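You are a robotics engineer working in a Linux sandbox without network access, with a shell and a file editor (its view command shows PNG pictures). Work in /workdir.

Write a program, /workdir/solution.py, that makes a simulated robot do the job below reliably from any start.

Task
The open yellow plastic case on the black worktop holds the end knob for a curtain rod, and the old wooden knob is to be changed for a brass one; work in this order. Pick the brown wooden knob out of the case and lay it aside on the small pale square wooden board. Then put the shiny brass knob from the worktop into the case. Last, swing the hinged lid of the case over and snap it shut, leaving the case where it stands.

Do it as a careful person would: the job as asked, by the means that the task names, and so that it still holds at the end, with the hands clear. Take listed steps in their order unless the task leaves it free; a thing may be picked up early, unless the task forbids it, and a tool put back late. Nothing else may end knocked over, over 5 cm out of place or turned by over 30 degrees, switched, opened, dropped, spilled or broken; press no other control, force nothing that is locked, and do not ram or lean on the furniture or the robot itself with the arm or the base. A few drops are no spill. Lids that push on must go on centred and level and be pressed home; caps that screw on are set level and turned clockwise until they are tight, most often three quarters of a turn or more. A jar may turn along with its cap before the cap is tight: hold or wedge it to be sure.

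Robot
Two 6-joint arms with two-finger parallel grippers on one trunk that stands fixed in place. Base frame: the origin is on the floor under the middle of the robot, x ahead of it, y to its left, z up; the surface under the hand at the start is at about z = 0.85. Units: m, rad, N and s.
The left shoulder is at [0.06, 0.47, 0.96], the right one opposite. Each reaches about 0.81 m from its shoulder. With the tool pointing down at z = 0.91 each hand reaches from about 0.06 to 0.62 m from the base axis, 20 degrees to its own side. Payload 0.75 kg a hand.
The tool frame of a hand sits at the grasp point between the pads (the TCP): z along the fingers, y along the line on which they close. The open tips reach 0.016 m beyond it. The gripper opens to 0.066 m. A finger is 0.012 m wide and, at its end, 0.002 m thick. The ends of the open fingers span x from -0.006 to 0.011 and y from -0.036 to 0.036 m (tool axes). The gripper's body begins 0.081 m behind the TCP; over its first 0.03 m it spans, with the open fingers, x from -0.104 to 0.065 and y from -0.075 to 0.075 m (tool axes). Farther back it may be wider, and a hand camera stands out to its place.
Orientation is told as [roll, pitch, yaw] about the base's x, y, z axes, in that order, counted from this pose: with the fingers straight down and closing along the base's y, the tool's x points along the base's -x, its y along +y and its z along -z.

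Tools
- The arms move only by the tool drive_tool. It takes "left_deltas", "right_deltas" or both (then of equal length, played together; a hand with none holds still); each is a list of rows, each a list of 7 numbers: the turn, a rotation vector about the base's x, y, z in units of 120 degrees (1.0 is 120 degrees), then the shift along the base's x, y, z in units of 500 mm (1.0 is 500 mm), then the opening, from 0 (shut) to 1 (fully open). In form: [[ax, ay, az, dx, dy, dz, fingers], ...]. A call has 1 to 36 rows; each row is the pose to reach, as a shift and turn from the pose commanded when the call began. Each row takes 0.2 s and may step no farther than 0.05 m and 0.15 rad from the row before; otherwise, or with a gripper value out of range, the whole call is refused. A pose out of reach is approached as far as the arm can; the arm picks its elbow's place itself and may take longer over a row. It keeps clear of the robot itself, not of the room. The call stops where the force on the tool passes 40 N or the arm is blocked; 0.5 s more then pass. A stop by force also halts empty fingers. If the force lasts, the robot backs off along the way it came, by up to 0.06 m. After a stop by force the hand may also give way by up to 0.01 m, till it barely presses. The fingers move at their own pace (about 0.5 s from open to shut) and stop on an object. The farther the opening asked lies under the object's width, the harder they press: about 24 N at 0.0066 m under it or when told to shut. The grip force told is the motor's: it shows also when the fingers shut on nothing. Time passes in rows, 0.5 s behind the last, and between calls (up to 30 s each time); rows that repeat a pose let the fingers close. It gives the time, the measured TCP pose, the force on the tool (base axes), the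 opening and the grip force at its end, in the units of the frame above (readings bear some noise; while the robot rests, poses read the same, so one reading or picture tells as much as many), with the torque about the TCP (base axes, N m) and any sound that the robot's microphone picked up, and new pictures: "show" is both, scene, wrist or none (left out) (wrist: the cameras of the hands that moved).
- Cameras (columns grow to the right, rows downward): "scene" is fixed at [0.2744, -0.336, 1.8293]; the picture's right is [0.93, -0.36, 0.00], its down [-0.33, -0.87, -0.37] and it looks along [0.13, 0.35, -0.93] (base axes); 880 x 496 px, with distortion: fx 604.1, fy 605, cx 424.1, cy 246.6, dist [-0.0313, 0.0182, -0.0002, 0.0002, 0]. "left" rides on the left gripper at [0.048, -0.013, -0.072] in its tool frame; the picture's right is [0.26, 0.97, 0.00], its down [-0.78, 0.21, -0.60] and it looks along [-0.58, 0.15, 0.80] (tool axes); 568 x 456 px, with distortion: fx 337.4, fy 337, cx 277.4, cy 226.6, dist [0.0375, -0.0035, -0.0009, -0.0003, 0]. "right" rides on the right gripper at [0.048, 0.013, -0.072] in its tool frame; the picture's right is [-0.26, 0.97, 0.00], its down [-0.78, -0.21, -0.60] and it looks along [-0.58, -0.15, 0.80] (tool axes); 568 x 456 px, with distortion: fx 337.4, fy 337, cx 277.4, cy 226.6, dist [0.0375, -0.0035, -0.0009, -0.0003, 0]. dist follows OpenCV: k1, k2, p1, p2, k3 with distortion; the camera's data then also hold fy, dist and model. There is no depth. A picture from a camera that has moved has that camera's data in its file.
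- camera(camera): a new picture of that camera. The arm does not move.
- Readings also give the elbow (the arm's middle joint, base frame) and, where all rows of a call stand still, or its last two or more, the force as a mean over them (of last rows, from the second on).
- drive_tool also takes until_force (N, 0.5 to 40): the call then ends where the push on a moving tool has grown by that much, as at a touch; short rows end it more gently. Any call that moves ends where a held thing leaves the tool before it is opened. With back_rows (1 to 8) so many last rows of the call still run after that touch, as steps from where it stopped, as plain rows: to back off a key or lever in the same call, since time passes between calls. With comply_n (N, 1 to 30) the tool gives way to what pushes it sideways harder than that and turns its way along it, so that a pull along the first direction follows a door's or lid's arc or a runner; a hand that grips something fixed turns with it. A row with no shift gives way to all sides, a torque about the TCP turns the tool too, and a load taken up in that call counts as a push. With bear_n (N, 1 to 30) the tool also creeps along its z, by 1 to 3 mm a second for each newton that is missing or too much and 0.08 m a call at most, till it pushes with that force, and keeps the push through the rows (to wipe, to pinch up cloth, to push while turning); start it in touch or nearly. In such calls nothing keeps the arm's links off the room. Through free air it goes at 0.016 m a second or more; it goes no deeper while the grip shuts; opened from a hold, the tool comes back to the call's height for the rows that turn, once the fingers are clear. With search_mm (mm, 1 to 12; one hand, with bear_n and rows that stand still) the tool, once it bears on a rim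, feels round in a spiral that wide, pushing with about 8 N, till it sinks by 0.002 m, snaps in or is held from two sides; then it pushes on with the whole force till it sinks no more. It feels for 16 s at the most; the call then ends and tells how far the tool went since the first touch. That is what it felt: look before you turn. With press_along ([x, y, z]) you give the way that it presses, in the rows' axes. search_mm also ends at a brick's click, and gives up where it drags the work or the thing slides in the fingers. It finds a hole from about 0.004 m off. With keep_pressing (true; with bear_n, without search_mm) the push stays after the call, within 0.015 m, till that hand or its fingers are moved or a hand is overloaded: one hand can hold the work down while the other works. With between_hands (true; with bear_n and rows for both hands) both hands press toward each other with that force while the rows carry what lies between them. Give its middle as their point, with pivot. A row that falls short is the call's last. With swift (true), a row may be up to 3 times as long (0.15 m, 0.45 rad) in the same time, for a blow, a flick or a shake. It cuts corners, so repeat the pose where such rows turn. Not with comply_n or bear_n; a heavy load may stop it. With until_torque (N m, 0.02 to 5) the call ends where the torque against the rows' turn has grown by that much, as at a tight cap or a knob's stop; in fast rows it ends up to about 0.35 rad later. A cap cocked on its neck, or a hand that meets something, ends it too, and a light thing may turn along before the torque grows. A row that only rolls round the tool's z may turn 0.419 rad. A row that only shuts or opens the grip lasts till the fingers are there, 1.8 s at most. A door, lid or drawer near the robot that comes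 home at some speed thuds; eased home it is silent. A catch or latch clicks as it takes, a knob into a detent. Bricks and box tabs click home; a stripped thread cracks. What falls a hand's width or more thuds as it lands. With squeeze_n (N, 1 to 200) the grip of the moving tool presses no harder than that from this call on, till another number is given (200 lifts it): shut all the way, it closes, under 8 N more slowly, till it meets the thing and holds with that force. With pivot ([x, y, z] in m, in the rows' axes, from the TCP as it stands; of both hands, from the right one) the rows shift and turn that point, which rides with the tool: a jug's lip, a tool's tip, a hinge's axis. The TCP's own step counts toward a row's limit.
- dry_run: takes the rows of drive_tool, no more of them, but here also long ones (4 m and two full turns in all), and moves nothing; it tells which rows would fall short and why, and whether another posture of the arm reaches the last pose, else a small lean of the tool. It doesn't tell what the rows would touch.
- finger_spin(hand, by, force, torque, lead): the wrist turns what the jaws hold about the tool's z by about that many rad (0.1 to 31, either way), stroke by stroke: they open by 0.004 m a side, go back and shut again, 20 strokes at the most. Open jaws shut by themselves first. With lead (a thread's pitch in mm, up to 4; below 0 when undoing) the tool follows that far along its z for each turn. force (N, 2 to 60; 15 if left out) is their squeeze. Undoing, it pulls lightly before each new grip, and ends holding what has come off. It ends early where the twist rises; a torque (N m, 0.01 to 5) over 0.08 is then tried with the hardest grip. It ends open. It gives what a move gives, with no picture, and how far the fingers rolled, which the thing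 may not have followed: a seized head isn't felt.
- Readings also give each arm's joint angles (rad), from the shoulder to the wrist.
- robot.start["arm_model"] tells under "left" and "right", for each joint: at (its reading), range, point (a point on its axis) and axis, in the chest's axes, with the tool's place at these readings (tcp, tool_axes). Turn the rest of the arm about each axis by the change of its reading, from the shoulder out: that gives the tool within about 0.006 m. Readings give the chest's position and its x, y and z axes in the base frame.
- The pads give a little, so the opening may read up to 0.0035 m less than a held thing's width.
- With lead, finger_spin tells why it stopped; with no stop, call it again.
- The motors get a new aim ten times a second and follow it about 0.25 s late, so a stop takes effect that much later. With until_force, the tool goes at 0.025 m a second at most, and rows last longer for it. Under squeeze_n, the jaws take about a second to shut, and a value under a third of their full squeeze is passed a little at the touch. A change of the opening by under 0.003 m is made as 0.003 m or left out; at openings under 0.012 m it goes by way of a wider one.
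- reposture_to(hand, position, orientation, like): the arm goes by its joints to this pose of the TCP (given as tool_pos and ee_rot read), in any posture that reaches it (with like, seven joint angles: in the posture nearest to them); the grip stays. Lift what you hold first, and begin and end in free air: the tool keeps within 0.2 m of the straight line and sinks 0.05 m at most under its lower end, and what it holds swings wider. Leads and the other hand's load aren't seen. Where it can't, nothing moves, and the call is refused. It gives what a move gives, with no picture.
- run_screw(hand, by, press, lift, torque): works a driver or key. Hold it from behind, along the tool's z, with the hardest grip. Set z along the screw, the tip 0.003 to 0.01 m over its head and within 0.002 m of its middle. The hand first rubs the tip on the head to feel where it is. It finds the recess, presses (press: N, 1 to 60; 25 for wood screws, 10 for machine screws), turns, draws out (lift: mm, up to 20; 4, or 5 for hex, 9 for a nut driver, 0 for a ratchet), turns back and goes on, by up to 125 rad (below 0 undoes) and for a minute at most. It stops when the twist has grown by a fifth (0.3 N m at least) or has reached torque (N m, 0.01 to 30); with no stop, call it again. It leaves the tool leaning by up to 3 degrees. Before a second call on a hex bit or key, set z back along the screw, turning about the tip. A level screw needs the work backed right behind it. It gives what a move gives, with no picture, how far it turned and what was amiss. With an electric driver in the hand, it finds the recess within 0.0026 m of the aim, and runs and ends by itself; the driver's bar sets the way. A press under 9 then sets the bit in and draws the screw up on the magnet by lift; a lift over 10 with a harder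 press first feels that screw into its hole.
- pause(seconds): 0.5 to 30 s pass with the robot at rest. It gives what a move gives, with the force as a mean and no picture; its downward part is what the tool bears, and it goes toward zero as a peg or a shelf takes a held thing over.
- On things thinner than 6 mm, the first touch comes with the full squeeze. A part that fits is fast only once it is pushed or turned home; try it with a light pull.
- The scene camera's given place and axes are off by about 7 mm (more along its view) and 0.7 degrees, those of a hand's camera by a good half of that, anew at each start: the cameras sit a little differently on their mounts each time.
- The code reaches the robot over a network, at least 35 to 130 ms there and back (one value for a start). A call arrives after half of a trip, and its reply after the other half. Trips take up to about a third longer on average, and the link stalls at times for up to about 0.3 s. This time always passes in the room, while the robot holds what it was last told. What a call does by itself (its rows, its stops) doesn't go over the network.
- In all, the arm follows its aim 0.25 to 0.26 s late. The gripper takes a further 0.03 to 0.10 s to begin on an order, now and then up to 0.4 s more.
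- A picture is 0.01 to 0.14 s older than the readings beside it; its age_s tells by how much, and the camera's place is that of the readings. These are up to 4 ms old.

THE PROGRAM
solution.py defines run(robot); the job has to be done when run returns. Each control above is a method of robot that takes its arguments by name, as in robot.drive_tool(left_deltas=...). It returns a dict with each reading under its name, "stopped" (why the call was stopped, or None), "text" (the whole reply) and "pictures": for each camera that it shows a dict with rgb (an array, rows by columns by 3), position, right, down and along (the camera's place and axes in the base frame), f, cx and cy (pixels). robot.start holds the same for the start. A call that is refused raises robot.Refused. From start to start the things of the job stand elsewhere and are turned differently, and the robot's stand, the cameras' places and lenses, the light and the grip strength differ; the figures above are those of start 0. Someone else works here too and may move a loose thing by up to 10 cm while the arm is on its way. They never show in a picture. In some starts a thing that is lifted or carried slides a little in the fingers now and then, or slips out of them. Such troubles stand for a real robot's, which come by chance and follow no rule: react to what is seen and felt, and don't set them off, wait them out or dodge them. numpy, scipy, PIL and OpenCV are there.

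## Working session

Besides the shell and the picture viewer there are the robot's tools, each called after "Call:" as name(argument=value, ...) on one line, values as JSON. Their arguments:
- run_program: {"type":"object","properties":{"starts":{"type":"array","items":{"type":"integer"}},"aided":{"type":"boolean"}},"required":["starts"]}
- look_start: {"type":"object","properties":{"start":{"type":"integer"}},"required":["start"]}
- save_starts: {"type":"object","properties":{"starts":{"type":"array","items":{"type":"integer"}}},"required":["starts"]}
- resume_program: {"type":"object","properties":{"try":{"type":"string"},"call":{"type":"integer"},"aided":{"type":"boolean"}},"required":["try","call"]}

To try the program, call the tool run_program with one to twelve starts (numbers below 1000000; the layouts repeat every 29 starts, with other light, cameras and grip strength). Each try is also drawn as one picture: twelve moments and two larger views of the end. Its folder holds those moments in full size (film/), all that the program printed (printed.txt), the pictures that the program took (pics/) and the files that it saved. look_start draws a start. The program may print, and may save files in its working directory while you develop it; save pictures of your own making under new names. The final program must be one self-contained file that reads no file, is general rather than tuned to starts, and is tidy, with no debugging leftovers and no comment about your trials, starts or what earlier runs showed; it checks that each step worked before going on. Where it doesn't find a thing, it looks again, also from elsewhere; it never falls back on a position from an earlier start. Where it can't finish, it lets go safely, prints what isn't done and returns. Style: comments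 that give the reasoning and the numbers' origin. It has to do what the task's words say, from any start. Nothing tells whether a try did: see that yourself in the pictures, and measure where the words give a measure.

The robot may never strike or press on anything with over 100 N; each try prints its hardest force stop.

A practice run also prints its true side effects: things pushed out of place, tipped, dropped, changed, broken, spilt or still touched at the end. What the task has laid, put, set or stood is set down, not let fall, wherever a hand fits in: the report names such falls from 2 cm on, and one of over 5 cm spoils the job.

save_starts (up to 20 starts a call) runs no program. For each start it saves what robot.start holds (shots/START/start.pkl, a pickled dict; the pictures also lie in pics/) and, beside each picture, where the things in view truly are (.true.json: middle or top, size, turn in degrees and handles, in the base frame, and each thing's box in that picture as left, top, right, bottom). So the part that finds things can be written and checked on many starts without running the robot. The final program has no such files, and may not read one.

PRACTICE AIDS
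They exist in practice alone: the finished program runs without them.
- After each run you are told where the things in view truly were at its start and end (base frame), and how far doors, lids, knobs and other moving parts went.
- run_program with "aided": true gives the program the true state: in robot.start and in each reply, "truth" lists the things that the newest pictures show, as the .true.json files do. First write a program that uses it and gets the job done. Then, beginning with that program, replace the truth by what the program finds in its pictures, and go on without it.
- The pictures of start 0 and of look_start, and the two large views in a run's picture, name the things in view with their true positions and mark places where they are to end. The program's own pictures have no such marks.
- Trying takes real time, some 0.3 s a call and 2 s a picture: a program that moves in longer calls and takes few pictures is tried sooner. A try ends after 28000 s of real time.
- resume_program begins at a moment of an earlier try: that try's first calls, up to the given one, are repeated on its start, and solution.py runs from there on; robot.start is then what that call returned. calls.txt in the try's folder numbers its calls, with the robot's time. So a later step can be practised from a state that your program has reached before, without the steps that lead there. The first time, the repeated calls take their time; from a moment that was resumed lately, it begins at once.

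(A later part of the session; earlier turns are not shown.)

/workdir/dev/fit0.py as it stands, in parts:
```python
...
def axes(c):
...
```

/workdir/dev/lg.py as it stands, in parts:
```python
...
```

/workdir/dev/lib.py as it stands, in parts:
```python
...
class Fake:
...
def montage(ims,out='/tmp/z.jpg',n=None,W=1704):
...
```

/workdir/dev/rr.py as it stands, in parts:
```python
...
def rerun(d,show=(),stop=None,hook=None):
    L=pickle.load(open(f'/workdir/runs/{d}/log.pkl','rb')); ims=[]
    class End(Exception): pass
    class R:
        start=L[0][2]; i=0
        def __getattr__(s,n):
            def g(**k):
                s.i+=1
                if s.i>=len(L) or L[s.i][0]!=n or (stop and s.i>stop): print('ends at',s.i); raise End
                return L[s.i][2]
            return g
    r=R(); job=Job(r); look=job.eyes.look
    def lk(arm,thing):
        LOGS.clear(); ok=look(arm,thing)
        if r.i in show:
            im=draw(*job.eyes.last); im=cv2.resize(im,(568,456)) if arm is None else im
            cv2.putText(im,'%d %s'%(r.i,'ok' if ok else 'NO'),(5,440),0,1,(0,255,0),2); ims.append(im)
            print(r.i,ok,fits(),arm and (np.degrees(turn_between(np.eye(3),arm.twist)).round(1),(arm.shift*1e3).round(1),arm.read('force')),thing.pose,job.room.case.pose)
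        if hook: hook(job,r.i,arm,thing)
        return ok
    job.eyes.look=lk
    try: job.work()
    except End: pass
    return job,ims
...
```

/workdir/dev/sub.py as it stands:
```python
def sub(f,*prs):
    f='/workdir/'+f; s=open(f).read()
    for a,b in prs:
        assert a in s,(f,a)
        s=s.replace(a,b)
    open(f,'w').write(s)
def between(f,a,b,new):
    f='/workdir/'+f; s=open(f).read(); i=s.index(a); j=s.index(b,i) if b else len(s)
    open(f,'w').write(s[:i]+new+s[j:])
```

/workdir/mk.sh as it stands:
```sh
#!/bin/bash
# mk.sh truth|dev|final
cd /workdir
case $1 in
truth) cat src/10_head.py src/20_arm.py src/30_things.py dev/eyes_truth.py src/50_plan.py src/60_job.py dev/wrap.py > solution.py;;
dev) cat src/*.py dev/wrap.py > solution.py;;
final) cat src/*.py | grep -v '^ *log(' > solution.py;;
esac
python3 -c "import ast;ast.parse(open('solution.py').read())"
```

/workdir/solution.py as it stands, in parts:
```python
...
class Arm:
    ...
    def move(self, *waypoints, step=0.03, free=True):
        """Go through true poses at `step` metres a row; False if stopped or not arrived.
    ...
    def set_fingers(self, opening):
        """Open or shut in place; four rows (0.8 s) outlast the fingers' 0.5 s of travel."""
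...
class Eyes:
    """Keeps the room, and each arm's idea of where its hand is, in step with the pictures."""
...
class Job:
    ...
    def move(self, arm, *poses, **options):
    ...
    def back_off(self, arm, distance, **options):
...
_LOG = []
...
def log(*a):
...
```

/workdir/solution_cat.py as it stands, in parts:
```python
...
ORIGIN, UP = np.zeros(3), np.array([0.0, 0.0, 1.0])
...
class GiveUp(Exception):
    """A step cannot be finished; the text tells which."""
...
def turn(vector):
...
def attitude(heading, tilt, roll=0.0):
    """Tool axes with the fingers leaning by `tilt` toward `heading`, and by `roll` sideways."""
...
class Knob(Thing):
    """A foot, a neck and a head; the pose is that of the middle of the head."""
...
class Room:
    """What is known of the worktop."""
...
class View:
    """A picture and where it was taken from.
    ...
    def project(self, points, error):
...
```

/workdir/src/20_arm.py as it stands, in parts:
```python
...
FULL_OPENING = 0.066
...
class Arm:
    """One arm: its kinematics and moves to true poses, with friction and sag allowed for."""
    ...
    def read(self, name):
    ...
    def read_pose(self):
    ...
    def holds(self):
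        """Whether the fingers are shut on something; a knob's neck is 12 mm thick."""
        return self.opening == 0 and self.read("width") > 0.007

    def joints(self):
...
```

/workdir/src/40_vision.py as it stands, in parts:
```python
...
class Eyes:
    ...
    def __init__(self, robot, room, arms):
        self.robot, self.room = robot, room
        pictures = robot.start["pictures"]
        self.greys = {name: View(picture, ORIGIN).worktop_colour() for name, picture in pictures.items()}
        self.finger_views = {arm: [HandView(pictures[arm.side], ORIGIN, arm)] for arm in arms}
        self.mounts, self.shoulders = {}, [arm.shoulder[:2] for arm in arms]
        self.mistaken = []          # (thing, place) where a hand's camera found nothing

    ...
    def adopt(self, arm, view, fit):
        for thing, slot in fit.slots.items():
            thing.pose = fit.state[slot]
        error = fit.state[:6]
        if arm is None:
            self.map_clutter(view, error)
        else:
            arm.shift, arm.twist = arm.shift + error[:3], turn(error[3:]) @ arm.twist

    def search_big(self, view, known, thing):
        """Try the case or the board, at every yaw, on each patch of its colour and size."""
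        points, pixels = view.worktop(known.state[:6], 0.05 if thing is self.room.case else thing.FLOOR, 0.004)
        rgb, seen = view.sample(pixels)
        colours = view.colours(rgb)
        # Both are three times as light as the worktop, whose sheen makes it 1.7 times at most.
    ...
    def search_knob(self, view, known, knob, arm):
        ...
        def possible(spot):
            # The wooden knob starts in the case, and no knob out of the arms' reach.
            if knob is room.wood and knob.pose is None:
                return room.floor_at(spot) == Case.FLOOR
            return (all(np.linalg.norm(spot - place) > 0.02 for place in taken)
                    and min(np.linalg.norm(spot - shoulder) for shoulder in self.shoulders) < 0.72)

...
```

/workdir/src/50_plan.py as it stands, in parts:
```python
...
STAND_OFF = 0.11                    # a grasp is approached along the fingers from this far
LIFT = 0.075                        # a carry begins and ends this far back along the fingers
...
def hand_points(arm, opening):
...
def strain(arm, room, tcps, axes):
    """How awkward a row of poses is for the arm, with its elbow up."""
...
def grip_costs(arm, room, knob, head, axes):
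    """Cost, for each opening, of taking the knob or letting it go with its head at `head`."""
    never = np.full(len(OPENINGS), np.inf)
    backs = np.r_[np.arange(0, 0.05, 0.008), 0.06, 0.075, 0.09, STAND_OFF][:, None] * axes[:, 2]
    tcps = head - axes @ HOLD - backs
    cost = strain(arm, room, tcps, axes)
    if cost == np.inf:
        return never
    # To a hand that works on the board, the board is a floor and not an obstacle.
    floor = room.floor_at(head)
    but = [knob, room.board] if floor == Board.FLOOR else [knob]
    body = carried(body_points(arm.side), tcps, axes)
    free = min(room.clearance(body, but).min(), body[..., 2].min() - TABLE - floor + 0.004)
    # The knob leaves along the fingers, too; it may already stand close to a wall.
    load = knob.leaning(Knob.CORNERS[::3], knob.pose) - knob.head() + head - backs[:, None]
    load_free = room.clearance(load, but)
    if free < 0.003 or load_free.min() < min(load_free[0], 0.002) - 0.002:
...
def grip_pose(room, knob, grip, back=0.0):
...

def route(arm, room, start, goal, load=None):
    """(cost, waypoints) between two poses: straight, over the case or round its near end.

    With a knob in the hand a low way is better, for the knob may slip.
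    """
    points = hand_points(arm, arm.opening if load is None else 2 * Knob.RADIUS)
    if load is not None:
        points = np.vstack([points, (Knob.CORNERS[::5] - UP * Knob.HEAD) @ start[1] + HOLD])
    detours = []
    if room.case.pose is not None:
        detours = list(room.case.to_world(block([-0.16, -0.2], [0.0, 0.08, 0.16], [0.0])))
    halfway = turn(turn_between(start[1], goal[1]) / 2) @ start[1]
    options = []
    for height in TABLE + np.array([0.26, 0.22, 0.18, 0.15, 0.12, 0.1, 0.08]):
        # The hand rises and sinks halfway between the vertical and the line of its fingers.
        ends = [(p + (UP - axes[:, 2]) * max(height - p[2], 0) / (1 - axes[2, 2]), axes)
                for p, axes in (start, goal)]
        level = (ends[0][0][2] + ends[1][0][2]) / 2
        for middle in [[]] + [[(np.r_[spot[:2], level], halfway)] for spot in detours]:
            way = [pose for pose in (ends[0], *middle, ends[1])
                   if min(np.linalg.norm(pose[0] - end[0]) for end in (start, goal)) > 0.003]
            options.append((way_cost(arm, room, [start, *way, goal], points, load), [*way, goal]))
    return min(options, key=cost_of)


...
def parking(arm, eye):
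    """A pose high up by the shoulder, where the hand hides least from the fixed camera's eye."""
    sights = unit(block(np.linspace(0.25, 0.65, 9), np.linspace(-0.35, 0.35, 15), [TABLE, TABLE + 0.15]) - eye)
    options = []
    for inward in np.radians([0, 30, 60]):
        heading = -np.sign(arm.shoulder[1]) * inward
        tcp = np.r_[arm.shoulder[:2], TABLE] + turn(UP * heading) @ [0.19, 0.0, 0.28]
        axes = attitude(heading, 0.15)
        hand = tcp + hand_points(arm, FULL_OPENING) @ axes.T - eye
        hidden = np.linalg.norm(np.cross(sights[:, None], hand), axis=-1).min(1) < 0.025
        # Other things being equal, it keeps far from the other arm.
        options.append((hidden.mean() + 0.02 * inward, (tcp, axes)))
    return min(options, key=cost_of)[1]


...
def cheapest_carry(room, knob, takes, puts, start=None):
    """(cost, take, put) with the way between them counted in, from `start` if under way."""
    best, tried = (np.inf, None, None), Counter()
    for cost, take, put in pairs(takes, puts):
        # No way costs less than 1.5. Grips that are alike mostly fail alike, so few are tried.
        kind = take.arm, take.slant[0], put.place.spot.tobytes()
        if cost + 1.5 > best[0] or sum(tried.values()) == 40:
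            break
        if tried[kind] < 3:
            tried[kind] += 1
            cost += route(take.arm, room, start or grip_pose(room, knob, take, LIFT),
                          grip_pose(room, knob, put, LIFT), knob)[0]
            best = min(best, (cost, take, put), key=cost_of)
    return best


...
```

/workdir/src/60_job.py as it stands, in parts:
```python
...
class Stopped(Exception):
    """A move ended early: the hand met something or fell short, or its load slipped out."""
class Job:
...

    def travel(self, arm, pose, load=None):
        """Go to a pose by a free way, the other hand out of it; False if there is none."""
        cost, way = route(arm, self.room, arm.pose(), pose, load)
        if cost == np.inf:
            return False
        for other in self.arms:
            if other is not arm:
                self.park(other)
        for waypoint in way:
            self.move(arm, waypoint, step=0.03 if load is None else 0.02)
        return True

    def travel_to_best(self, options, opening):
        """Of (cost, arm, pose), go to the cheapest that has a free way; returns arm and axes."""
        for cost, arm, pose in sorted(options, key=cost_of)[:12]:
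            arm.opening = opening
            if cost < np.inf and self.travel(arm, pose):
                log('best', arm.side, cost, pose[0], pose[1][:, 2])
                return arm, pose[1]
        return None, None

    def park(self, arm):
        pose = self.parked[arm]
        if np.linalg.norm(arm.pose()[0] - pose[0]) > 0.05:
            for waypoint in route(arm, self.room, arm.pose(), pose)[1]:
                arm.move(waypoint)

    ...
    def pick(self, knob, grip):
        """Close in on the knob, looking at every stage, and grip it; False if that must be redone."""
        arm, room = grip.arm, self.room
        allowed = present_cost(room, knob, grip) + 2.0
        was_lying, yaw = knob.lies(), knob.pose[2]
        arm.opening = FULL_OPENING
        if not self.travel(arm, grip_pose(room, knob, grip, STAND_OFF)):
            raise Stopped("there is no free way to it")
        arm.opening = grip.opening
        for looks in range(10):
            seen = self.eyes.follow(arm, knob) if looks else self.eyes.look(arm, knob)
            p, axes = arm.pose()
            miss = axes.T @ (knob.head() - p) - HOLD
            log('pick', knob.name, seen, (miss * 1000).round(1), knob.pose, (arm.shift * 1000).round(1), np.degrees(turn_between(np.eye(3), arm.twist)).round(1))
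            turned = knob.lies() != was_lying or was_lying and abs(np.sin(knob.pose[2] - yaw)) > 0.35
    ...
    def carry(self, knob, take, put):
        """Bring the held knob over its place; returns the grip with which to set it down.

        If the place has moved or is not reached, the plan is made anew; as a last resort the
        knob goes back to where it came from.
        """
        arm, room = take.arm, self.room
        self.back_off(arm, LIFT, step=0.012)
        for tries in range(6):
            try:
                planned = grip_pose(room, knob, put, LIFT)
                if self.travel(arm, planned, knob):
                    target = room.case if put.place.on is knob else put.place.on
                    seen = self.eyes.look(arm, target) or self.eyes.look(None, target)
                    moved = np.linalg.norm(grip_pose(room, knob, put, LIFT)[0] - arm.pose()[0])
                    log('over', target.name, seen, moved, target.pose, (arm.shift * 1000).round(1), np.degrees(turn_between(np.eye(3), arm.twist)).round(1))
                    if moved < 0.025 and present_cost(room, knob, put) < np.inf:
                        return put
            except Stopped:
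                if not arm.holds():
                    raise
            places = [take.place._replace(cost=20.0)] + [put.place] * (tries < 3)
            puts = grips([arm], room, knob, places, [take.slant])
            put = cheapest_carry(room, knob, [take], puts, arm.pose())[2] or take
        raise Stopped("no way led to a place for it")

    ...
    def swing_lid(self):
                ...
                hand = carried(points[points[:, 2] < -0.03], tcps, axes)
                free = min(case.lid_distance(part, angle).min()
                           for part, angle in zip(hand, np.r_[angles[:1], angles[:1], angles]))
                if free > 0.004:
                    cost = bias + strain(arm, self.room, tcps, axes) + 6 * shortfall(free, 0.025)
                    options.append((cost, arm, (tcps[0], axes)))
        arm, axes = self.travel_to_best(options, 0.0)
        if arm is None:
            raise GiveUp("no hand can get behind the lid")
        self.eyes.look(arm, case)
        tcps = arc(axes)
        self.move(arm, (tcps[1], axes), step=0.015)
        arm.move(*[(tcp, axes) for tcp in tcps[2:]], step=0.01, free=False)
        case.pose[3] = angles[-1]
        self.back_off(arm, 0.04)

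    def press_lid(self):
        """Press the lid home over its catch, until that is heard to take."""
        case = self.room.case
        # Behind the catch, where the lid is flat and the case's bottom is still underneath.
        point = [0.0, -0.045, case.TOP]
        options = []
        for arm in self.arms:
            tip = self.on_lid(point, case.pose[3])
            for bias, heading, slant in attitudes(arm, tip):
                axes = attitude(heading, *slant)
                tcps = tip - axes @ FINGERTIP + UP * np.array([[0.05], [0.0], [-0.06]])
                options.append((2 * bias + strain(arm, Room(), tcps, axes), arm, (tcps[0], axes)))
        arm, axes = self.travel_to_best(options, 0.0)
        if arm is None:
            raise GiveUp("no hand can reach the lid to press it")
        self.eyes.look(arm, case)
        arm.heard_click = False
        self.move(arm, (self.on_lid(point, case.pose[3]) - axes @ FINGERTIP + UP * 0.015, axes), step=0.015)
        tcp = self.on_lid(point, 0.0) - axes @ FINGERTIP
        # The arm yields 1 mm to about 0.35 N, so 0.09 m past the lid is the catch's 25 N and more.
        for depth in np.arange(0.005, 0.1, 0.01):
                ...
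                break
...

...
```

```bash
cd /workdir/dev; python3 - <<'E'
from sub import *
sub('src/20_arm.py',('''        """Whether the fingers are shut on something; a knob's neck is 12 mm thick."""
        return self.opening == 0 and self.read("width") > 0.007
''','''        """Whether the fingers press on something: with 20 N or more, on a neck 12 mm thick or more."""
        return self.read("gripper_force") > 5 and self.read("width") > 0.007
'''))
sub('src/50_plan.py',('''def route(arm, room, start, goal, load=None):''','''def route(arm, room, start, goal, opening, load=None):'''),
('''    points = hand_points(arm, arm.opening if load is None else 2 * Knob.RADIUS)
''','''    points = hand_points(arm, opening if load is None else 2 * Knob.RADIUS)
'''),
('''grip_pose(room, knob, put, LIFT), knob)[0]''','''grip_pose(room, knob, put, LIFT), 0.0, knob)[0]'''),
('''    cost = strain(arm, room, tcps, axes)
    if cost == np.inf:
        return cost
    hand = carried''','''    # However awkward the start is, the arm has to leave it: the first steps are not judged.
    judged = slice(min(3, len(tcps) - 1), None)
    cost = strain(arm, room, tcps[judged], axes[judged])
    if cost == np.inf:
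        return cost
    hand = carried'''),
('''        axes = attitude(heading, 0.15)
''','''        axes = attitude(heading, 0.05)
'''))
sub('src/40_vision.py',('''            arm.shift, arm.twist = arm.shift + error[:3], turn(error[3:]) @ arm.twist
''','''            arm.shift, arm.twist = arm.shift + error[:3], turn(error[3:]) @ arm.twist
            # Much of the shift is the fixed camera's own error, so it is the best guess for
            # a hand that has not looked yet.
            for other in self.arms:
                if other not in self.mounts:
                    other.shift = arm.shift * [1, 1, 0]
'''),
('''        self.robot, self.room = robot, room
        pictures''','''        self.robot, self.room, self.arms = robot, room, arms
        pictures'''),
('''        self.mounts, self.shoulders = {}, [arm.shoulder[:2] for arm in arms]
''','''        self.mounts = {}
'''),
('''min(np.linalg.norm(spot - shoulder) for shoulder in self.shoulders) < 0.72''','''min(np.linalg.norm(spot - each.shoulder[:2]) for each in self.arms) < 0.72'''))
sub('src/60_job.py',('''    def travel(self, arm, pose, load=None):''','''    def travel(self, arm, pose, opening, load=None):'''),
('''        cost, way = route(arm, self.room, arm.pose(), pose, load)
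''','''        cost, way = route(arm, self.room, arm.pose(), pose, opening, load)
'''),
('''                self.park(other)
        for waypoint in way:''','''                self.park(other)
        arm.opening = opening
        for waypoint in way:'''),
('''        for cost, arm, pose in sorted(options, key=cost_of)[:12]:
            arm.opening = opening
            if cost < np.inf and self.travel(arm, pose):
''','''        tried = Counter()
        for cost, arm, pose in sorted(options, key=cost_of):
            tried[arm] += 1
            if cost < np.inf and tried[arm] <= 10 and self.travel(arm, pose, opening):
'''),
('''        pose = self.parked[arm]
        if np.linalg.norm(arm.pose()[0] - pose[0]) > 0.05:
            for waypoint in route(arm, self.room, arm.pose(), pose)[1]:''','''        p, axes = self.parked[arm]
        if np.linalg.norm(arm.read_pose()[0] - p) > 0.05:
            for waypoint in route(arm, self.room, arm.pose(), (p + arm.shift, axes), arm.opening)[1]:'''),
('''        arm.opening = FULL_OPENING
        if not self.travel(arm, grip_pose(room, knob, grip, STAND_OFF)):''','''        if not self.travel(arm, grip_pose(room, knob, grip, STAND_OFF), FULL_OPENING):'''),
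('''                planned = grip_pose(room, knob, put, LIFT)
                if self.travel(arm, planned, knob):''','''                if self.travel(arm, grip_pose(room, knob, put, LIFT), 0.0, knob):'''),
('''raise GiveUp("no hand can get behind the lid")''','''raise Stopped("no hand can get behind it")'''),
('''raise GiveUp("no hand can reach the lid to press it")''','''raise Stopped("no hand can reach it to press it")'''))
E
python3 - <<'E'
from lib import *
r=Fake(0)
for s in('left','right'):
  a=Arm(r,s)
  for eye in([.3,0,2],[.13,-.84,1.35]):
    p,ax=parking(a,np.array(eye)); print(p,[float(strain(a,Room(),(p+d)[None],ax)) for d in np.r_[np.eye(3),-np.eye(3)]*.03])
E
cd ..; ./mk.sh dev; grep -n "opening == 0" src/*.py
```

```text
[0.25 0.47 1.13] [0.0, 0.0, 0.0, 0.0, 0.0, 0.0]
[0.25 0.47 1.13] [0.0, 0.0, 0.0, 0.0, 0.0, 0.0]
[ 0.25 -0.47  1.13] [0.0, 0.0, 0.0, 0.0, 0.0, 0.0]
[ 0.155 -0.305  1.13 ] [0.0, 0.0, 0.0, 0.0, 0.0, 0.0]
src/60_job.py:237:                if near is not None and near.opening == 0:
```

```bash
cd /workdir; grep -l "left the tool" runs/*/log.txt runs/*/printed.txt 2>/dev/null; grep -h -B3 -A1 "left the tool" runs/*/log.txt | cut -c1-150 | head -30; python3 dev/td.py 016 | grep -v start97 | cut -c1-150
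```

```text
runs/011_start28/log.txt
runs/011_start28/printed.txt
99 175s tilted [0.391, -0.209, 0.876] 79
99 175s pick brass knob True [ 0.6 -0.5  0.3] [0.39  0.192 1.553 0.   ] [0. 0. 0.] [0. 0. 0.]
100 177s width 0.0275
101 179s   !! stopped in row 6 (left hand): the held thing left the tool; the commanded pose is now the measured one None
106 185s tilted [0.391, -0.209, 0.876] 79
/016_start88 22 r w 27.7 27.7: | 3 a0 w27.7 f10 | 3 a4 w27.7 f14 | 3 a8 w27.7 f17
/016_start88 54 l w 28.1 28.1: | 2 a0 w28.1 f5 | -4 a0 w28.1 f3 | -4 a4 w28.1 f6 | -4 a7 w28.1 f8
/016_start90 30 r w 27.8 27.8: | 4 a3 w27.8 f14 | 4 a7 w27.8 f19
/016_start90 57 l w 28.1 28.1: | 4 a0 w28.1 f5 | -0 a0 w28.1 f5 | -1 a3 w28.1 f9 | -1 a7 w28.1 f13
/016_start91 24 r w 27.7 27.7: | 4 a3 w27.7 f10 | 4 a7 w27.7 f13
/016_start91 56 r w 27.2 27.2: | 5 a4 w27.2 f8 | 5 a8 w27.4 f9
/016_start92 22 r w 28.1 28.1: | 3 a3 w28.1 f7 | 3 a6 w28.1 f13
/016_start92 56 l w 28.2 28.2: | 2 a0 w28.2 f6 | 1 a2 w28.2 f11 | 1 a7 w28.2 f13
/016_start93 21 r w 28.1 28.1: | 2 a0 w28.1 f9 | 2 a4 w28.1 f11
/016_start93 47 l w 27.1 27.1: | 2 a0 w27.1 f6 | -2 a0 w27.1 f7 | -2 a4 w27.1 f10
/016_start96 29 r w 28.3 28.3: | 3 a2 w28.3 f10 | 3 a5 w28.3 f18
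/016_start96 58 l w 28.1 28.1: | 2 a0 w28.1 f6 | -1 a0 w28.1 f8 | -1 a4 w28.1 f13
/016_start96 83 r w 28.3 28.3: | 2 a0 w28.3 f5 | 1 a2 w28.3 f8 | 1 a6 w28.3 f14
/016_start98 24 r w 28.1 28.1: | 3 a0 w28.1 f7 | 2 a3 w28.1 f15 | 1 a7 w28.1 f21
/016_start98 58 l w 28.3 28.1: | 4 a1 w28.1 f8 | 4 a5 w28.1 f8 | 3 a9 w28.1 f10
```

```bash
cd /workdir; cat > dev/drop.py <<'E'

_carry = Job.carry; _DONE = set()
def _c(self, knob, take, put):
    if knob.name in _DONE: return _carry(self, knob, take, put)
    _DONE.add(knob.name)
    rng = np.random.default_rng(int(abs(_R[0].start['pictures']['scene']['position'][0]) * 1e4) + len(_DONE) + SEED)
    arm = take.arm; mode = rng.integers(3)
    self.back_off(arm, LIFT if mode else rng.uniform(.04, .075), step=0.012)
    if mode:
        way = route(arm, self.room, arm.pose(), grip_pose(self.room, knob, put, LIFT), 0.0, knob)[1]
        for w in way[:(len(way) + 1) // 2 if mode == 1 else len(way)]: arm.move(w)
    log('!! DROP', knob.name, mode, arm.pose()[0])
    arm.set_fingers(0.036); arm.set_fingers(0.0)
    raise Stopped('injected')
Job.carry = _c
SEED = 0
_look = Eyes.look
def _lk(self, arm, thing):
    ok = _look(self, arm, thing)
    if isinstance(thing, Knob):
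        log('!! truth', thing.pose, [(t.get('middle') or t.get('top')) for t in _LOG[-1][2].get('truth', []) if 'knob' in t.get('name', '')] if isinstance(_LOG[-1][2].get('truth', []), list) else '')
    return ok
Eyes.look = _lk
E
python3 - <<'E'
import pickle
L=pickle.load(open('/workdir/runs/011_start28/log.pkl','rb')); t=L[0][2]['truth']; print(type(t), str(t)[:400])
E
./mk.sh dev; cat dev/drop.py >> solution.py
```

```text
<class 'list'> [{'name': 'cabinet knob', 'centre': [0.55, 0.05, 0.868], 'size': [0.03, 0.029, 0.028], 'yaw': -90.0, 'tilt': 0, 'foot_top_z': [0.854, 0.882]}, {'name': 'ash test square', 'centre': [0.391, -0.21, 0.856], 'size': [0.13, 0.13, 0.012], 'yaw': -78.0, 'tilt': 0, 'foot_top_z': [0.85, 0.862]}, {'name': 'cabinet knob', 'centre': [0.462, 0.154, 0.864], 'size': [0.03, 0.029, 0.028], 'yaw': 107.0, 'tilt': 0,
```

```bash
cd /workdir; sed -i "s/(t.get('middle') or t.get('top'))/(t['centre'], t['yaw'], t['tilt'])/" dev/drop.py; ./mk.sh dev; cat dev/drop.py >> solution.py
```

```text
(no output)
```

Call:
run_program(starts=[97,66,65,88], aided=true)

```text
start 97: the program ran to its end; ended at 207 s after 127 calls; force stops 0; side effects: cabinet knob was let fall 5 cm into its place; picture: runs/017_start97/film.png
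truly, at the start (base frame, m): cabinet knob middle [0.5, 0.0, 0.868], turned -90.0 degrees; ash test square middle [0.364, -0.199, 0.856], turned 123.0 degrees; cabinet knob middle [0.314, 0.215, 0.864], turned 178.0 degrees; lunch box middle [0.5, 0.0, 0.871], turned 0.0 degrees; lunch box lid middle [0.5, 0.112, 0.96], turned to 105.0 degrees (shut 0.0, open 105.0); timber moisture meter switch middle [0.546, 0.245, 0.885], turned to -0.0 degrees (shut 0.0, open 50.0); driver pack release button middle [0.529, 0.348, 0.887], slid to -0.0 (shut 0.0, open 0.004); timber moisture meter middle [0.576, 0.245, 0.863], turned 0.0 degrees; cordless tool battery pack middle [0.539, 0.404, 0.887], turned -90.0 degrees; rail with started screws first screw middle [0.505, -0.38, 0.905], slid to 0.0 (shut 0.0, open 0.022)
truly, at the end (base frame, m): cabinet knob middle [0.365, -0.194, 0.876], turned 92.0 degrees; ash test square middle [0.364, -0.199, 0.856], turned 123.0 degrees; lunch box middle [0.483, -0.019, 0.872], turned -4.0 degrees; lunch box lid middle [0.483, -0.022, 0.917], turned to -0.0 degrees (shut 0.0, open 105.0); rail with started screws second screw middle [0.505, -0.44, 0.905], slid to 0.0 (shut 0.0, open 0.022); rail with started screws third screw middle [0.505, -0.5, 0.905], slid to 0.0 (shut 0.0, open 0.022); rail with started screws first screw middle [0.505, -0.38, 0.905], slid to 0.0 (shut 0.0, open 0.022); rail with started screws middle [0.505, -0.44, 0.87], turned -90.0 degrees; dusty laminate panel middle [0.35, -0.72, 0.859], turned -90.0 degrees; cordless tool battery pack middle [0.539, 0.404, 0.887], turned -90.0 degrees; driver pack release button middle [0.529, 0.348, 0.887], slid to -0.0 (shut 0.0, open 0.004); laser distance meter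 measure button middle [0.555, 0.54, 0.881], slid to -0.0 (shut 0.0, open 0.005); laser distance meter middle [0.57, 0.54, 0.863], turned 0.0 degrees
truly, parts that move: lunch box lid turns from 0 (shut) to 105 (open) degrees: 105 at the start, -0 to 105 on the way, -0 at the end; timber moisture meter switch turns from 0 (shut) to 50 (open) degrees: -0 at the start, -0 to -0 on the way, -0 at the end; driver pack release button slides from 0 (shut) to 4 (open) mm: -0 at the start, -0 to -0 on the way, -0 at the end; rail with started screws first screw slides from 0 (shut) to 22 (open) mm: 0 at the start, 0 to 0 on the way, 0 at the end; laser distance meter measure button slides from 0 (shut) to 5 (open) mm: -0 at the start, -0 to -0 on the way, -0 at the end; rail with started screws third screw slides from 0 (shut) to 22 (open) mm: 0 at the start, 0 to 0 on the way, 0 at the end; rail with started screws second screw slides from 0 (shut) to 22 (open) mm: 0 at the start, 0 to 0 on the way, 0 at the end; worktop second top drawer slides from 0 (shut) to 367 (open) mm: 0 at the start, 0 to 0 on the way, 0 at the end
Stopped while moving the wooden knob: injected
Stopped while moving the brass knob: injected
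Done: wooden knob on the board, brass knob in the case, lid snapped shut.

start 66: the program ran to its end; ended at 182 s after 103 calls; force stops 0; side effects: knob was dropped, not set down; cabinet knob was let fall 8 cm into its place; picture: runs/017_start66/film.png
truly, at the start (base frame, m): cabinet knob middle [0.55, 0.05, 0.868], turned -90.0 degrees; ash test square middle [0.381, -0.245, 0.856], turned -163.0 degrees; cabinet knob middle [0.509, 0.355, 0.864], turned 67.0 degrees; lunch box middle [0.55, 0.05, 0.871], turned 0.0 degrees; lunch box lid middle [0.55, 0.162, 0.96], turned to 105.0 degrees (shut 0.0, open 105.0); timber moisture meter switch middle [0.596, 0.295, 0.885], turned to -0.0 degrees (shut 0.0, open 50.0); driver pack release button middle [0.579, 0.398, 0.887], slid to -0.0 (shut 0.0, open 0.004); timber moisture meter middle [0.626, 0.295, 0.863], turned 0.0 degrees
truly, at the end (base frame, m): cabinet knob middle [0.37, -0.234, 0.876], turned -167.0 degrees; ash test square middle [0.371, -0.238, 0.856], turned -163.0 degrees; cabinet knob middle [0.317, 0.203, 0.864], turned 29.0 degrees; lunch box middle [0.55, 0.05, 0.872], turned 0.0 degrees; lunch box lid middle [0.55, 0.162, 0.96], turned to 105.0 degrees (shut 0.0, open 105.0); dusty laminate panel middle [0.4, -0.67, 0.859], turned -90.0 degrees; rail with started screws third screw middle [0.555, -0.45, 0.905], slid to 0.0 (shut 0.0, open 0.022); rail with started screws second screw middle [0.555, -0.39, 0.905], slid to 0.0 (shut 0.0, open 0.022); rail with started screws first screw middle [0.555, -0.33, 0.905], slid to 0.0 (shut 0.0, open 0.022); rail with started screws middle [0.555, -0.39, 0.87], turned -90.0 degrees; driver pack release button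 middle [0.579, 0.398, 0.887], slid to -0.0 (shut 0.0, open 0.004); cordless tool battery pack middle [0.589, 0.454, 0.887], turned -90.0 degrees
truly, parts that move: lunch box lid turns from 0 (shut) to 105 (open) degrees: 105 at the start, 105 to 105 on the way, 105 at the end; timber moisture meter switch turns from 0 (shut) to 50 (open) degrees: -0 at the start, -0 to -0 on the way, -0 at the end; driver pack release button slides from 0 (shut) to 4 (open) mm: -0 at the start, -0 to -0 on the way, -0 at the end; rail with started screws third screw slides from 0 (shut) to 22 (open) mm: 0 at the start, 0 to 0 on the way, 0 at the end; rail with started screws second screw slides from 0 (shut) to 22 (open) mm: 0 at the start, 0 to 0 on the way, 0 at the end; rail with started screws first screw slides from 0 (shut) to 22 (open) mm: 0 at the start, 0 to 0 on the way, 0 at the end; worktop second top drawer slides from 0 (shut) to 367 (open) mm: 0 at the start, 0 to 0 on the way, 0 at the end; cordless screwdriver trigger slides from 0 (shut) to 7 (open) mm: -0 at the start, -0 to -0 on the way, -0 at the end
Stopped while moving the wooden knob: injected
Stopped while moving the brass knob: injected
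Not done: no hand has the reach and the room to move the brass knob

start 65: the program ran to its end; ended at 203 s after 123 calls; force stops 0; side effects: knob was dropped, not set down; cabinet knob was let fall 7 cm into its place; picture: runs/017_start65/film.png
truly, at the start (base frame, m): cabinet knob middle [0.5, 0.05, 0.868], turned -90.0 degrees; ash test square middle [0.379, -0.164, 0.856], turned 67.0 degrees; cabinet knob middle [0.363, 0.191, 0.864], turned 10.0 degrees; lunch box middle [0.5, 0.05, 0.871], turned 0.0 degrees; lunch box lid middle [0.5, 0.162, 0.96], turned to 105.0 degrees (shut 0.0, open 105.0); timber moisture meter switch middle [0.546, 0.295, 0.885], turned to -0.0 degrees (shut 0.0, open 50.0); rail with started screws first screw middle [0.505, -0.33, 0.905], slid to 0.0 (shut 0.0, open 0.022); timber moisture meter middle [0.576, 0.295, 0.863], turned 0.0 degrees; rail with started screws second screw middle [0.505, -0.39, 0.905], slid to 0.0 (shut 0.0, open 0.022)
truly, at the end (base frame, m): cabinet knob middle [0.379, -0.165, 0.876], turned -72.0 degrees; ash test square middle [0.379, -0.164, 0.856], turned 67.0 degrees; lunch box middle [0.501, 0.047, 0.872], turned 0.0 degrees; lunch box lid middle [0.501, 0.044, 0.917], turned to -0.0 degrees (shut 0.0, open 105.0); rail with started screws third screw middle [0.505, -0.45, 0.905], slid to 0.0 (shut 0.0, open 0.022); dusty laminate panel middle [0.35, -0.67, 0.859], turned -90.0 degrees; rail with started screws second screw middle [0.505, -0.39, 0.905], slid to 0.0 (shut 0.0, open 0.022); rail with started screws first screw middle [0.505, -0.33, 0.905], slid to 0.0 (shut 0.0, open 0.022); driver pack release button middle [0.529, 0.398, 0.887],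 slid to -0.0 (shut 0.0, open 0.004); rail with started screws middle [0.505, -0.39, 0.87], turned -90.0 degrees; cordless tool battery pack middle [0.539, 0.454, 0.887], turned -90.0 degrees; laser distance meter measure button middle [0.555, 0.59, 0.881], slid to -0.0 (shut 0.0, open 0.005); timber moisture meter switch middle [0.546, 0.295, 0.885], turned to -0.0 degrees (shut 0.0, open 50.0); laser distance meter middle [0.57, 0.59, 0.863], turned 0.0 degrees
truly, parts that move: lunch box lid turns from 0 (shut) to 105 (open) degrees: 105 at the start, -0 to 105 on the way, -0 at the end; timber moisture meter switch turns from 0 (shut) to 50 (open) degrees: -0 at the start, -0 to -0 on the way, -0 at the end; rail with started screws first screw slides from 0 (shut) to 22 (open) mm: 0 at the start, 0 to 0 on the way, 0 at the end; rail with started screws second screw slides from 0 (shut) to 22 (open) mm: 0 at the start, 0 to 0 on the way, 0 at the end; laser distance meter measure button slides from 0 (shut) to 5 (open) mm: -0 at the start, -0 to -0 on the way, -0 at the end; rail with started screws third screw slides from 0 (shut) to 22 (open) mm: 0 at the start, 0 to 0 on the way, 0 at the end; driver pack release button slides from 0 (shut) to 4 (open) mm: -0 at the start, -0 to -0 on the way, -0 at the end; worktop second top drawer slides from 0 (shut) to 367 (open) mm: 0 at the start, 0 to 0 on the way, 0 at the end
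Stopped while moving the wooden knob: injected
Stopped while moving the brass knob: injected
Done: wooden knob on the board, brass knob in the case, lid snapped shut.

start 88: the program ran to its end; ended at 184 s after 126 calls; force stops 0; side effects: knob was dropped, not set down; cabinet knob was let fall 7 cm into its place; picture: runs/017_start88/film.png
truly, at the start (base frame, m): cabinet knob middle [0.5, 0.0, 0.868], turned -90.0 degrees; ash test square middle [0.436, -0.235, 0.856], turned 93.0 degrees; cabinet knob middle [0.442, 0.235, 0.864], turned -36.0 degrees; lunch box middle [0.5, 0.0, 0.871], turned 0.0 degrees; lunch box lid middle [0.5, 0.112, 0.96], turned to 105.0 degrees (shut 0.0, open 105.0); timber moisture meter switch middle [0.546, 0.245, 0.885], turned to -0.0 degrees (shut 0.0, open 50.0); driver pack release button middle [0.529, 0.348, 0.887], slid to -0.0 (shut 0.0, open 0.004); timber moisture meter middle [0.576, 0.245, 0.863], turned 0.0 degrees; rail with started screws first screw middle [0.505, -0.38, 0.905], slid to 0.0 (shut 0.0, open 0.022); cordless tool battery pack middle [0.539, 0.404, 0.887], turned -90.0 degrees
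truly, at the end (base frame, m): cabinet knob middle [0.428, -0.04, 0.868], turned -47.0 degrees; ash test square middle [0.436, -0.235, 0.856], turned 93.0 degrees; cabinet knob middle [0.442, 0.235, 0.864], turned -36.0 degrees; lunch box middle [0.499, -0.002, 0.871], turned 0.0 degrees; lunch box lid middle [0.499, 0.11, 0.96], turned to 105.0 degrees (shut 0.0, open 105.0); rail with started screws second screw middle [0.505, -0.44, 0.905], slid to 0.0 (shut 0.0, open 0.022); rail with started screws third screw middle [0.505, -0.5, 0.905], slid to 0.0 (shut 0.0, open 0.022); rail with started screws first screw middle [0.505, -0.38, 0.905], slid to 0.0 (shut 0.0, open 0.022); rail with started screws middle [0.505, -0.44, 0.87], turned -90.0 degrees; cordless tool battery pack middle [0.539, 0.404, 0.887], turned -90.0 degrees; dusty laminate panel middle [0.35, -0.72, 0.859], turned -90.0 degrees; driver pack release button middle [0.529, 0.348, 0.887], slid to -0.0 (shut 0.0, open 0.004); laser distance meter measure button middle [0.555, 0.54, 0.881], slid to -0.0 (shut 0.0, open 0.005); laser distance meter middle [0.57, 0.54, 0.863], turned 0.0 degrees
truly, parts that move: lunch box lid turns from 0 (shut) to 105 (open) degrees: 105 at the start, 105 to 105 on the way, 105 at the end; timber moisture meter switch turns from 0 (shut) to 50 (open) degrees: -0 at the start, -0 to -0 on the way, -0 at the end; driver pack release button slides from 0 (shut) to 4 (open) mm: -0 at the start, -0 to -0 on the way, -0 at the end; rail with started screws first screw slides from 0 (shut) to 22 (open) mm: 0 at the start, 0 to 0 on the way, 0 at the end; laser distance meter measure button slides from 0 (shut) to 5 (open) mm: -0 at the start, -0 to -0 on the way, -0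 at the end; rail with started screws third screw slides from 0 (shut) to 22 (open) mm: 0 at the start, 0 to 0 on the way, 0 at the end; rail with started screws second screw slides from 0 (shut) to 22 (open) mm: 0 at the start, 0 to 0 on the way, 0 at the end; worktop second top drawer slides from 0 (shut) to 367 (open) mm: 0 at the start, 0 to 0 on the way, 0 at the end
Stopped while moving the wooden knob: injected
Not done: the wooden knob could not be brought to the pale board
```

```bash
cd /workdir; f(){ python3 dev/lg.py $1 | sed 's/\[\([-0-9. ]*\)\] \[\([-0-9. ]*\)\]$//' | cut -c1-190; }; f 017_start88 | sed -n '/DROP/,$p' | head -60
```

```text
16 27s !! DROP wooden 1 [0.486 -0.031 0.952]
23 36s right wooden False ye 0.85/97 wo 0.0/40
23 36s !! truth [0.487 -0.031 0. 0. 0.004] [([0.429, -0.038, 0.868], -47.0, 172), ([0.442, 0.235, 0.864], -36.0, 0)]
25 40s scene wooden  ye 0.95/104 pa 0.9/78 wo 0.84/34
25 40s !! truth [0.429 -0.042 0. 0. 0.004] [([0.429, -0.038, 0.868], -47.0, 172), ([0.442, 0.235, 0.864], -36.0, 0)]
25 40s plan wooden [0.429 -0.042 0. 0. 0.004] right 8.5192 [59. 10. 0. 52.] 0.038 0.066 pale board [0. 0. 0.]
27 48s right wooden  ye 0.83/102 wo 0.63/69
27 48s !! truth [0.425 -0.044 0. 0. 0.004] [([0.429, -0.038, 0.868], -47.0, 172), ([0.442, 0.235, 0.864], -36.0, 0)] > [-5.3 3.8 98.9] [0.425 -0.044 0. 0. 0.004] 
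28 48s right wooden  ye 0.79/104 wo 0.63/72
28 48s !! truth [0.425 -0.044 0. 0. 0.004] [([0.429, -0.038, 0.868], -47.0, 172), ([0.442, 0.235, 0.864], -36.0, 0)]
28 48s plan wooden [0.425 -0.044 0. 0. 0.004] right 11.2372 [59. 10. 0. 62.] 0.038 0.066 pale board [0. 0. 0.]
30 54s right wooden  ye 0.8/107 wo 0.66/68
30 54s !! truth [0.426 -0.042 0. 0. 0.004] [([0.429, -0.038, 0.868], -47.0, 172), ([0.442, 0.235, 0.864], -36.0, 0)] > [-1. -1.2 104.9] [0.426 -0.042 0. 0. 0.004] 
33 56s right wooden  wo 0.53/71 ye 0.77/95 wo 0.56/71
33 56s !! truth [0.426 -0.042 0. 0. 0.004] [([0.429, -0.038, 0.868], -47.0, 172), ([0.442, 0.235, 0.864], -36.0, 0)] > [-0.9 -0.6 61.8] [0.426 -0.042 0. 0. 0.004] 
36 59s right wooden False wo 0.44/73 ye 0.7/96 wo 0.36/76
36 59s !! truth [0.426 -0.042 0. 0. 0.004] [([0.429, -0.038, 0.868], -47.0, 172), ([0.442, 0.235, 0.864], -36.0, 0)] > False [-1.1 1.1 18.1] [0.426 -0.042 0. 0. 0.004] 
38 62s right wooden  ye 0.88/95 wo 0.63/68
38 62s !! truth [0.425 -0.044 0. 0. 0.004] [([0.429, -0.038, 0.868], -47.0, 172), ([0.442, 0.235, 0.864], -36.0, 0)]
38 62s plan wooden [0.425 -0.044 0. 0. 0.004] right 11.3137 [59. 10. 0. 62.] 0.038 0.066 pale board [0. 0. 0.]
40 67s right wooden  ye 0.84/101 wo 0.65/71
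40 67s !! truth [0.425 -0.044 0. 0. 0.004] [([0.429, -0.038, 0.868], -47.0, 172), ([0.442, 0.235, 0.864], -36.0, 0)] > [1.1 -0.5 111.1] [0.425 -0.044 0. 0. 0.004] 
43 69s right wooden  wo 0.52/70 ye 0.8/92 wo 0.54/75
43 69s !! truth [0.423 -0.046 4.086 1.38 0.004] [([0.429, -0.038, 0.868], -47.0, 172), ([0.442, 0.235, 0.864], -36.0, 0)] > [3.3 1.2 68.6] [0.423 -0.046 4.086 1.38 0.004] 
45 72s right wooden  ye 0.87/91 wo 0.59/70
45 72s !! truth [0.426 -0.042 0. 0. 0.004] [([0.429, -0.038, 0.868], -47.0, 172), ([0.442, 0.235, 0.864], -36.0, 0)]
45 72s plan wooden [0.426 -0.042 0. 0. 0.004] right 10.2306 [50. 10. 0. 42.] 0.038 0.066 pale board [0. 0. 0.]
47 77s right wooden  ye 0.9/95 wo 0.68/67
47 77s !! truth [0.426 -0.042 0. 0. 0.004] [([0.429, -0.038, 0.868], -47.0, 172), ([0.442, 0.235, 0.864], -36.0, 0)] > [1.7 0.8 110.7] [0.426 -0.042 0. 0. 0.004] 
50 79s right wooden False wo 0.5/68 ye 0.82/93 wo 0.5/70
50 79s !! truth [0.426 -0.042 0. 0. 0.004] [([0.429, -0.038, 0.868], -47.0, 172), ([0.442, 0.235, 0.864], -36.0, 0)] > False [-0.6 0.9 60.] [0.426 -0.042 0. 0. 0.004] 
52 82s right wooden  ye 0.94/86 wo 0.63/66
52 82s !! truth [0.425 -0.042 0. 0. 0.004] [([0.429, -0.038, 0.868], -47.0, 172), ([0.442, 0.235, 0.864], -36.0, 0)]
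52 82s plan wooden [0.425 -0.042 0. 0. 0.004] right 10.5339 [50. 10. 0. 42.] 0.038 0.066 pale board [0. 0. 0.]
54 87s right wooden  ye 0.87/97 wo 0.66/68
54 87s !! truth [0.426 -0.042 0. 0. 0.004] [([0.429, -0.038, 0.868], -47.0, 172), ([0.442, 0.235, 0.864], -36.0, 0)] > [0.4 -0.6 110.6] [0.426 -0.042 0. 0. 0.004] 
57 89s right wooden  wo 0.5/71 ye 0.83/92 wo 0.55/70
57 89s !! truth [0.426 -0.041 0. 0. 0.004] [([0.429, -0.038, 0.868], -47.0, 172), ([0.442, 0.235, 0.864], -36.0, 0)] > [0.2 -0.2 61.6] [0.426 -0.041 0. 0. 0.004] 
60 92s right wooden False wo 0.48/74 ye 0.73/81 wo 0.42/73
60 92s !! truth [0.426 -0.041 0. 0. 0.004] [([0.429, -0.038, 0.868], -47.0, 172), ([0.442, 0.235, 0.864], -36.0, 0)] > False [-2.4 1.2 19.2] [0.426 -0.041 0. 0. 0.004] 
62 94s right wooden  ye 0.92/86 wo 0.63/67
62 94s !! truth [0.426 -0.042 0. 0. 0.004] [([0.428, -0.039, 0.868], -47.0, 172), ([0.442, 0.235, 0.864], -36.0, 0)]
62 94s plan wooden [0.426 -0.042 0. 0. 0.004] right 10.7484 [49. 10. 0. 42.] 0.038 0.066 pale board [0. 0. 0.]
64 99s right wooden  ye 0.88/99 wo 0.63/67
64 99s !! truth [0.426 -0.042 0. 0. 0.004] [([0.428, -0.039, 0.868], -47.0, 172), ([0.442, 0.235, 0.864], -36.0, 0)] > [1.1 -2. 109.] [0.426 -0.042 0. 0. 0.004] 
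67 102s right wooden  wo 0.54/71 ye 0.84/92 wo 0.54/74
67 102s !! truth [0.423 -0.047 4.003 1.363 0.004] [([0.428, -0.039, 0.868], -47.0, 172), ([0.442, 0.235, 0.864], -36.0, 0)] > [5.8 0.4 65.7] [0.423 -0.047 4.003 1.363 0.004] 
69 104s right wooden  ye 0.9/88 wo 0.61/68
69 104s !! truth [0.426 -0.042 0. 0. 0.004] [([0.428, -0.039, 0.868], -47.0, 172), ([0.442, 0.235, 0.864], -36.0, 0)]
69 104s plan wooden [0.426 -0.042 0. 0. 0.004] right 10.4866 [49. 10. 0. 42.] 0.038 0.066 pale board [0. 0. 0.]
71 109s right wooden  ye 0.87/97 wo 0.64/68
71 109s !! truth [0.426 -0.042 0. 0. 0.004] [([0.428, -0.039, 0.868], -47.0, 172), ([0.442, 0.235, 0.864], -36.0, 0)] > [1.7 0.4 111.6] [0.426 -0.042 0. 0. 0.004] 
74 111s right wooden False wo 0.47/71 ye 0.83/93 wo 0.52/70
74 111s !! truth [0.426 -0.042 0. 0. 0.004] [([0.428, -0.039, 0.868], -47.0, 172), ([0.442, 0.235, 0.864], -36.0, 0)] > False [-0.2 -0.1 59.8] [0.426 -0.042 0. 0. 0.004] 
76 113s right wooden  ye 0.92/88 wo 0.63/67
76 113s !! truth [0.426 -0.042 0. 0. 0.004] [([0.428, -0.039, 0.868], -47.0, 172), ([0.442, 0.235, 0.864], -36.0, 0)]
76 113s plan wooden [0.426 -0.042 0. 0. 0.004] right 10.7602 [59. 10. 0. 52.] 0.038 0.066 pale board [0. 0. 0.]
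78 118s right wooden  ye 0.84/104 wo 0.61/66
78 118s !! truth [0.426 -0.043 0. 0. 0.004] [([0.428, -0.039, 0.868], -47.0, 172), ([0.442, 0.235, 0.864], -36.0, 0)] > [2.5 -1.1 110.5] [0.426 -0.043 0. 0. 0.004] 
81 121s right wooden  wo 0.5/70 ye 0.8/99 wo 0.53/75
```

```bash
cd /workdir; f(){ python3 dev/lg.py $1 | sed 's/\[\([-0-9. ]*\)\] \[\([-0-9. ]*\)\]$//' | cut -c1-190; }; f 017_start66 | sed -n '/DROP brass/,$p' | head -30; echo; f 017_start66 | grep -A6 'DROP wood'
```

```text
72 128s !! DROP brass 1 [0.35 0.136 0.969]
73 130s !! None thud
79 136s left brass False ye 0.85/77 br 0.0/20
79 136s !! truth [0.351 0.136 0. 0. 0.] [([0.37, -0.234, 0.876], -167.0, 172), ([0.317, 0.203, 0.864], 29.0, 79)]
81 141s scene brass False ye 0.95/107 pa 0.99/77 br 0.33/36
81 141s !! truth [0.351 0.136 0. 0. 0.] [([0.37, -0.234, 0.876], -167.0, 172), ([0.317, 0.203, 0.864], 29.0, 79)]
82 145s best left 0.0 
83 145s left brass False ye 0.97/57 br 0.0/52
83 145s !! truth [0.351 0.136 0. 0. 0.] [([0.37, -0.234, 0.876], -167.0, 172), ([0.317, 0.203, 0.864], 29.0, 79)]
84 148s best left 0.1406 
85 148s left brass  ye 0.92/74 br 0.8/16
85 148s !! truth [0.462 0.108 2.349 1.371 0.004] [([0.37, -0.234, 0.876], -167.0, 172), ([0.317, 0.203, 0.864], 29.0, 79)]
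87 156s best left 0.4302 
88 156s left brass False ye 0.84/89 br 0.51/28
88 156s !! truth [0.462 0.108 2.349 1.371 0.004] [([0.37, -0.234, 0.876], -167.0, 172), ([0.317, 0.203, 0.864], 29.0, 79)]
89 159s best left 0.1386 
90 159s left brass  ye 0.94/73 br 0.85/15
90 159s !! truth [0.462 0.107 2.359 1.372 0.004] [([0.37, -0.234, 0.876], -167.0, 172), ([0.317, 0.203, 0.864], 29.0, 79)]
91 159s left brass  ye 0.95/73 br 0.81/15
91 159s !! truth [0.462 0.107 2.352 1.373 0.004] [([0.37, -0.234, 0.876], -167.0, 172), ([0.317, 0.203, 0.864], 29.0, 79)]
93 166s best left 0.4859 
94 166s left brass False ye 0.81/89 br 0.44/27
94 166s !! truth [0.462 0.107 2.352 1.373 0.004] [([0.37, -0.234, 0.876], -167.0, 172), ([0.317, 0.203, 0.864], 29.0, 79)]
96 171s best left 0.1386 
97 171s left brass  ye 0.95/72 br 0.81/15
97 171s !! truth [0.462 0.107 2.341 1.374 0.004] [([0.37, -0.234, 0.876], -167.0, 172), ([0.317, 0.203, 0.864], 29.0, 79)]
98 171s left brass  ye 0.94/73 br 0.82/15
98 171s !! truth [0.462 0.107 2.345 1.374 0.004] [([0.37, -0.234, 0.876], -167.0, 172), ([0.317, 0.203, 0.864], 29.0, 79)]
103 182s cpu 57.8224

20 43s !! DROP wooden 2 [0.332 -0.04 0.947]
27 52s left wooden False ye 0.94/51 pa 1.0/17 wo 0.0/43
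27 52s !! truth [0.332 -0.04 0. 0. 0.004] [([0.278, 0.004, 0.864], -163.0, 172), ([0.509, 0.355, 0.864], 67.0, 0)]
29 57s scene wooden  ye 0.94/108 pa 0.98/77 wo 0.77/30
29 57s !! truth [0.282 0.008 0. 0. 0.] [([0.278, 0.004, 0.864], -163.0, 172), ([0.509, 0.355, 0.864], 67.0, 0)]
29 57s plan wooden [0.282 0.008 0. 0. 0.] right 1.7476 [55. 10. 0. 56.] 0.066 0.066 pale board [-0. 0. 0.]
31 69s right wooden  ye 0.92/38 wo 0.6/67
```

```bash
cd /workdir/dev; python3 - <<'E'
from lib import *
ims=[]
def crop(d,i,c=None,r=110):
    L=pickle.load(open(f'/workdir/runs/{d}/log.pkl','rb')); n=L[i][1]['camera']; p=L[i][2]['pictures'][n]; v=View(p,ORIGIN)
    im=(255*(p['rgb'][...,::-1]/255.)**.75).astype(np.uint8)
    if c is not None:
        u=v.project(np.array([c]),np.zeros(6))[0].round().astype(int); im=cv2.copyMakeBorder(im,r,r,r,r,0)[u[1]:u[1]+2*r,u[0]:u[0]+2*r]
    im=cv2.resize(im,(400,400) if c is not None else (400,321),interpolation=cv2.INTER_CUBIC); im=cv2.copyMakeBorder(im,0,400-len(im),0,0,0)
    cv2.putText(im,f'{d[-2:]} {i}',(5,390),0,.8,(0,255,0),2); ims.append(im)
for i in(30,36): crop('017_start88',i,[.429,-.038,.868])
crop('017_start66',81,[.317,.203,.864],40)
for i in(79,83,85): crop('017_start66',i)
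montage(ims,W=1200)
E
```

```text
(no output)
```

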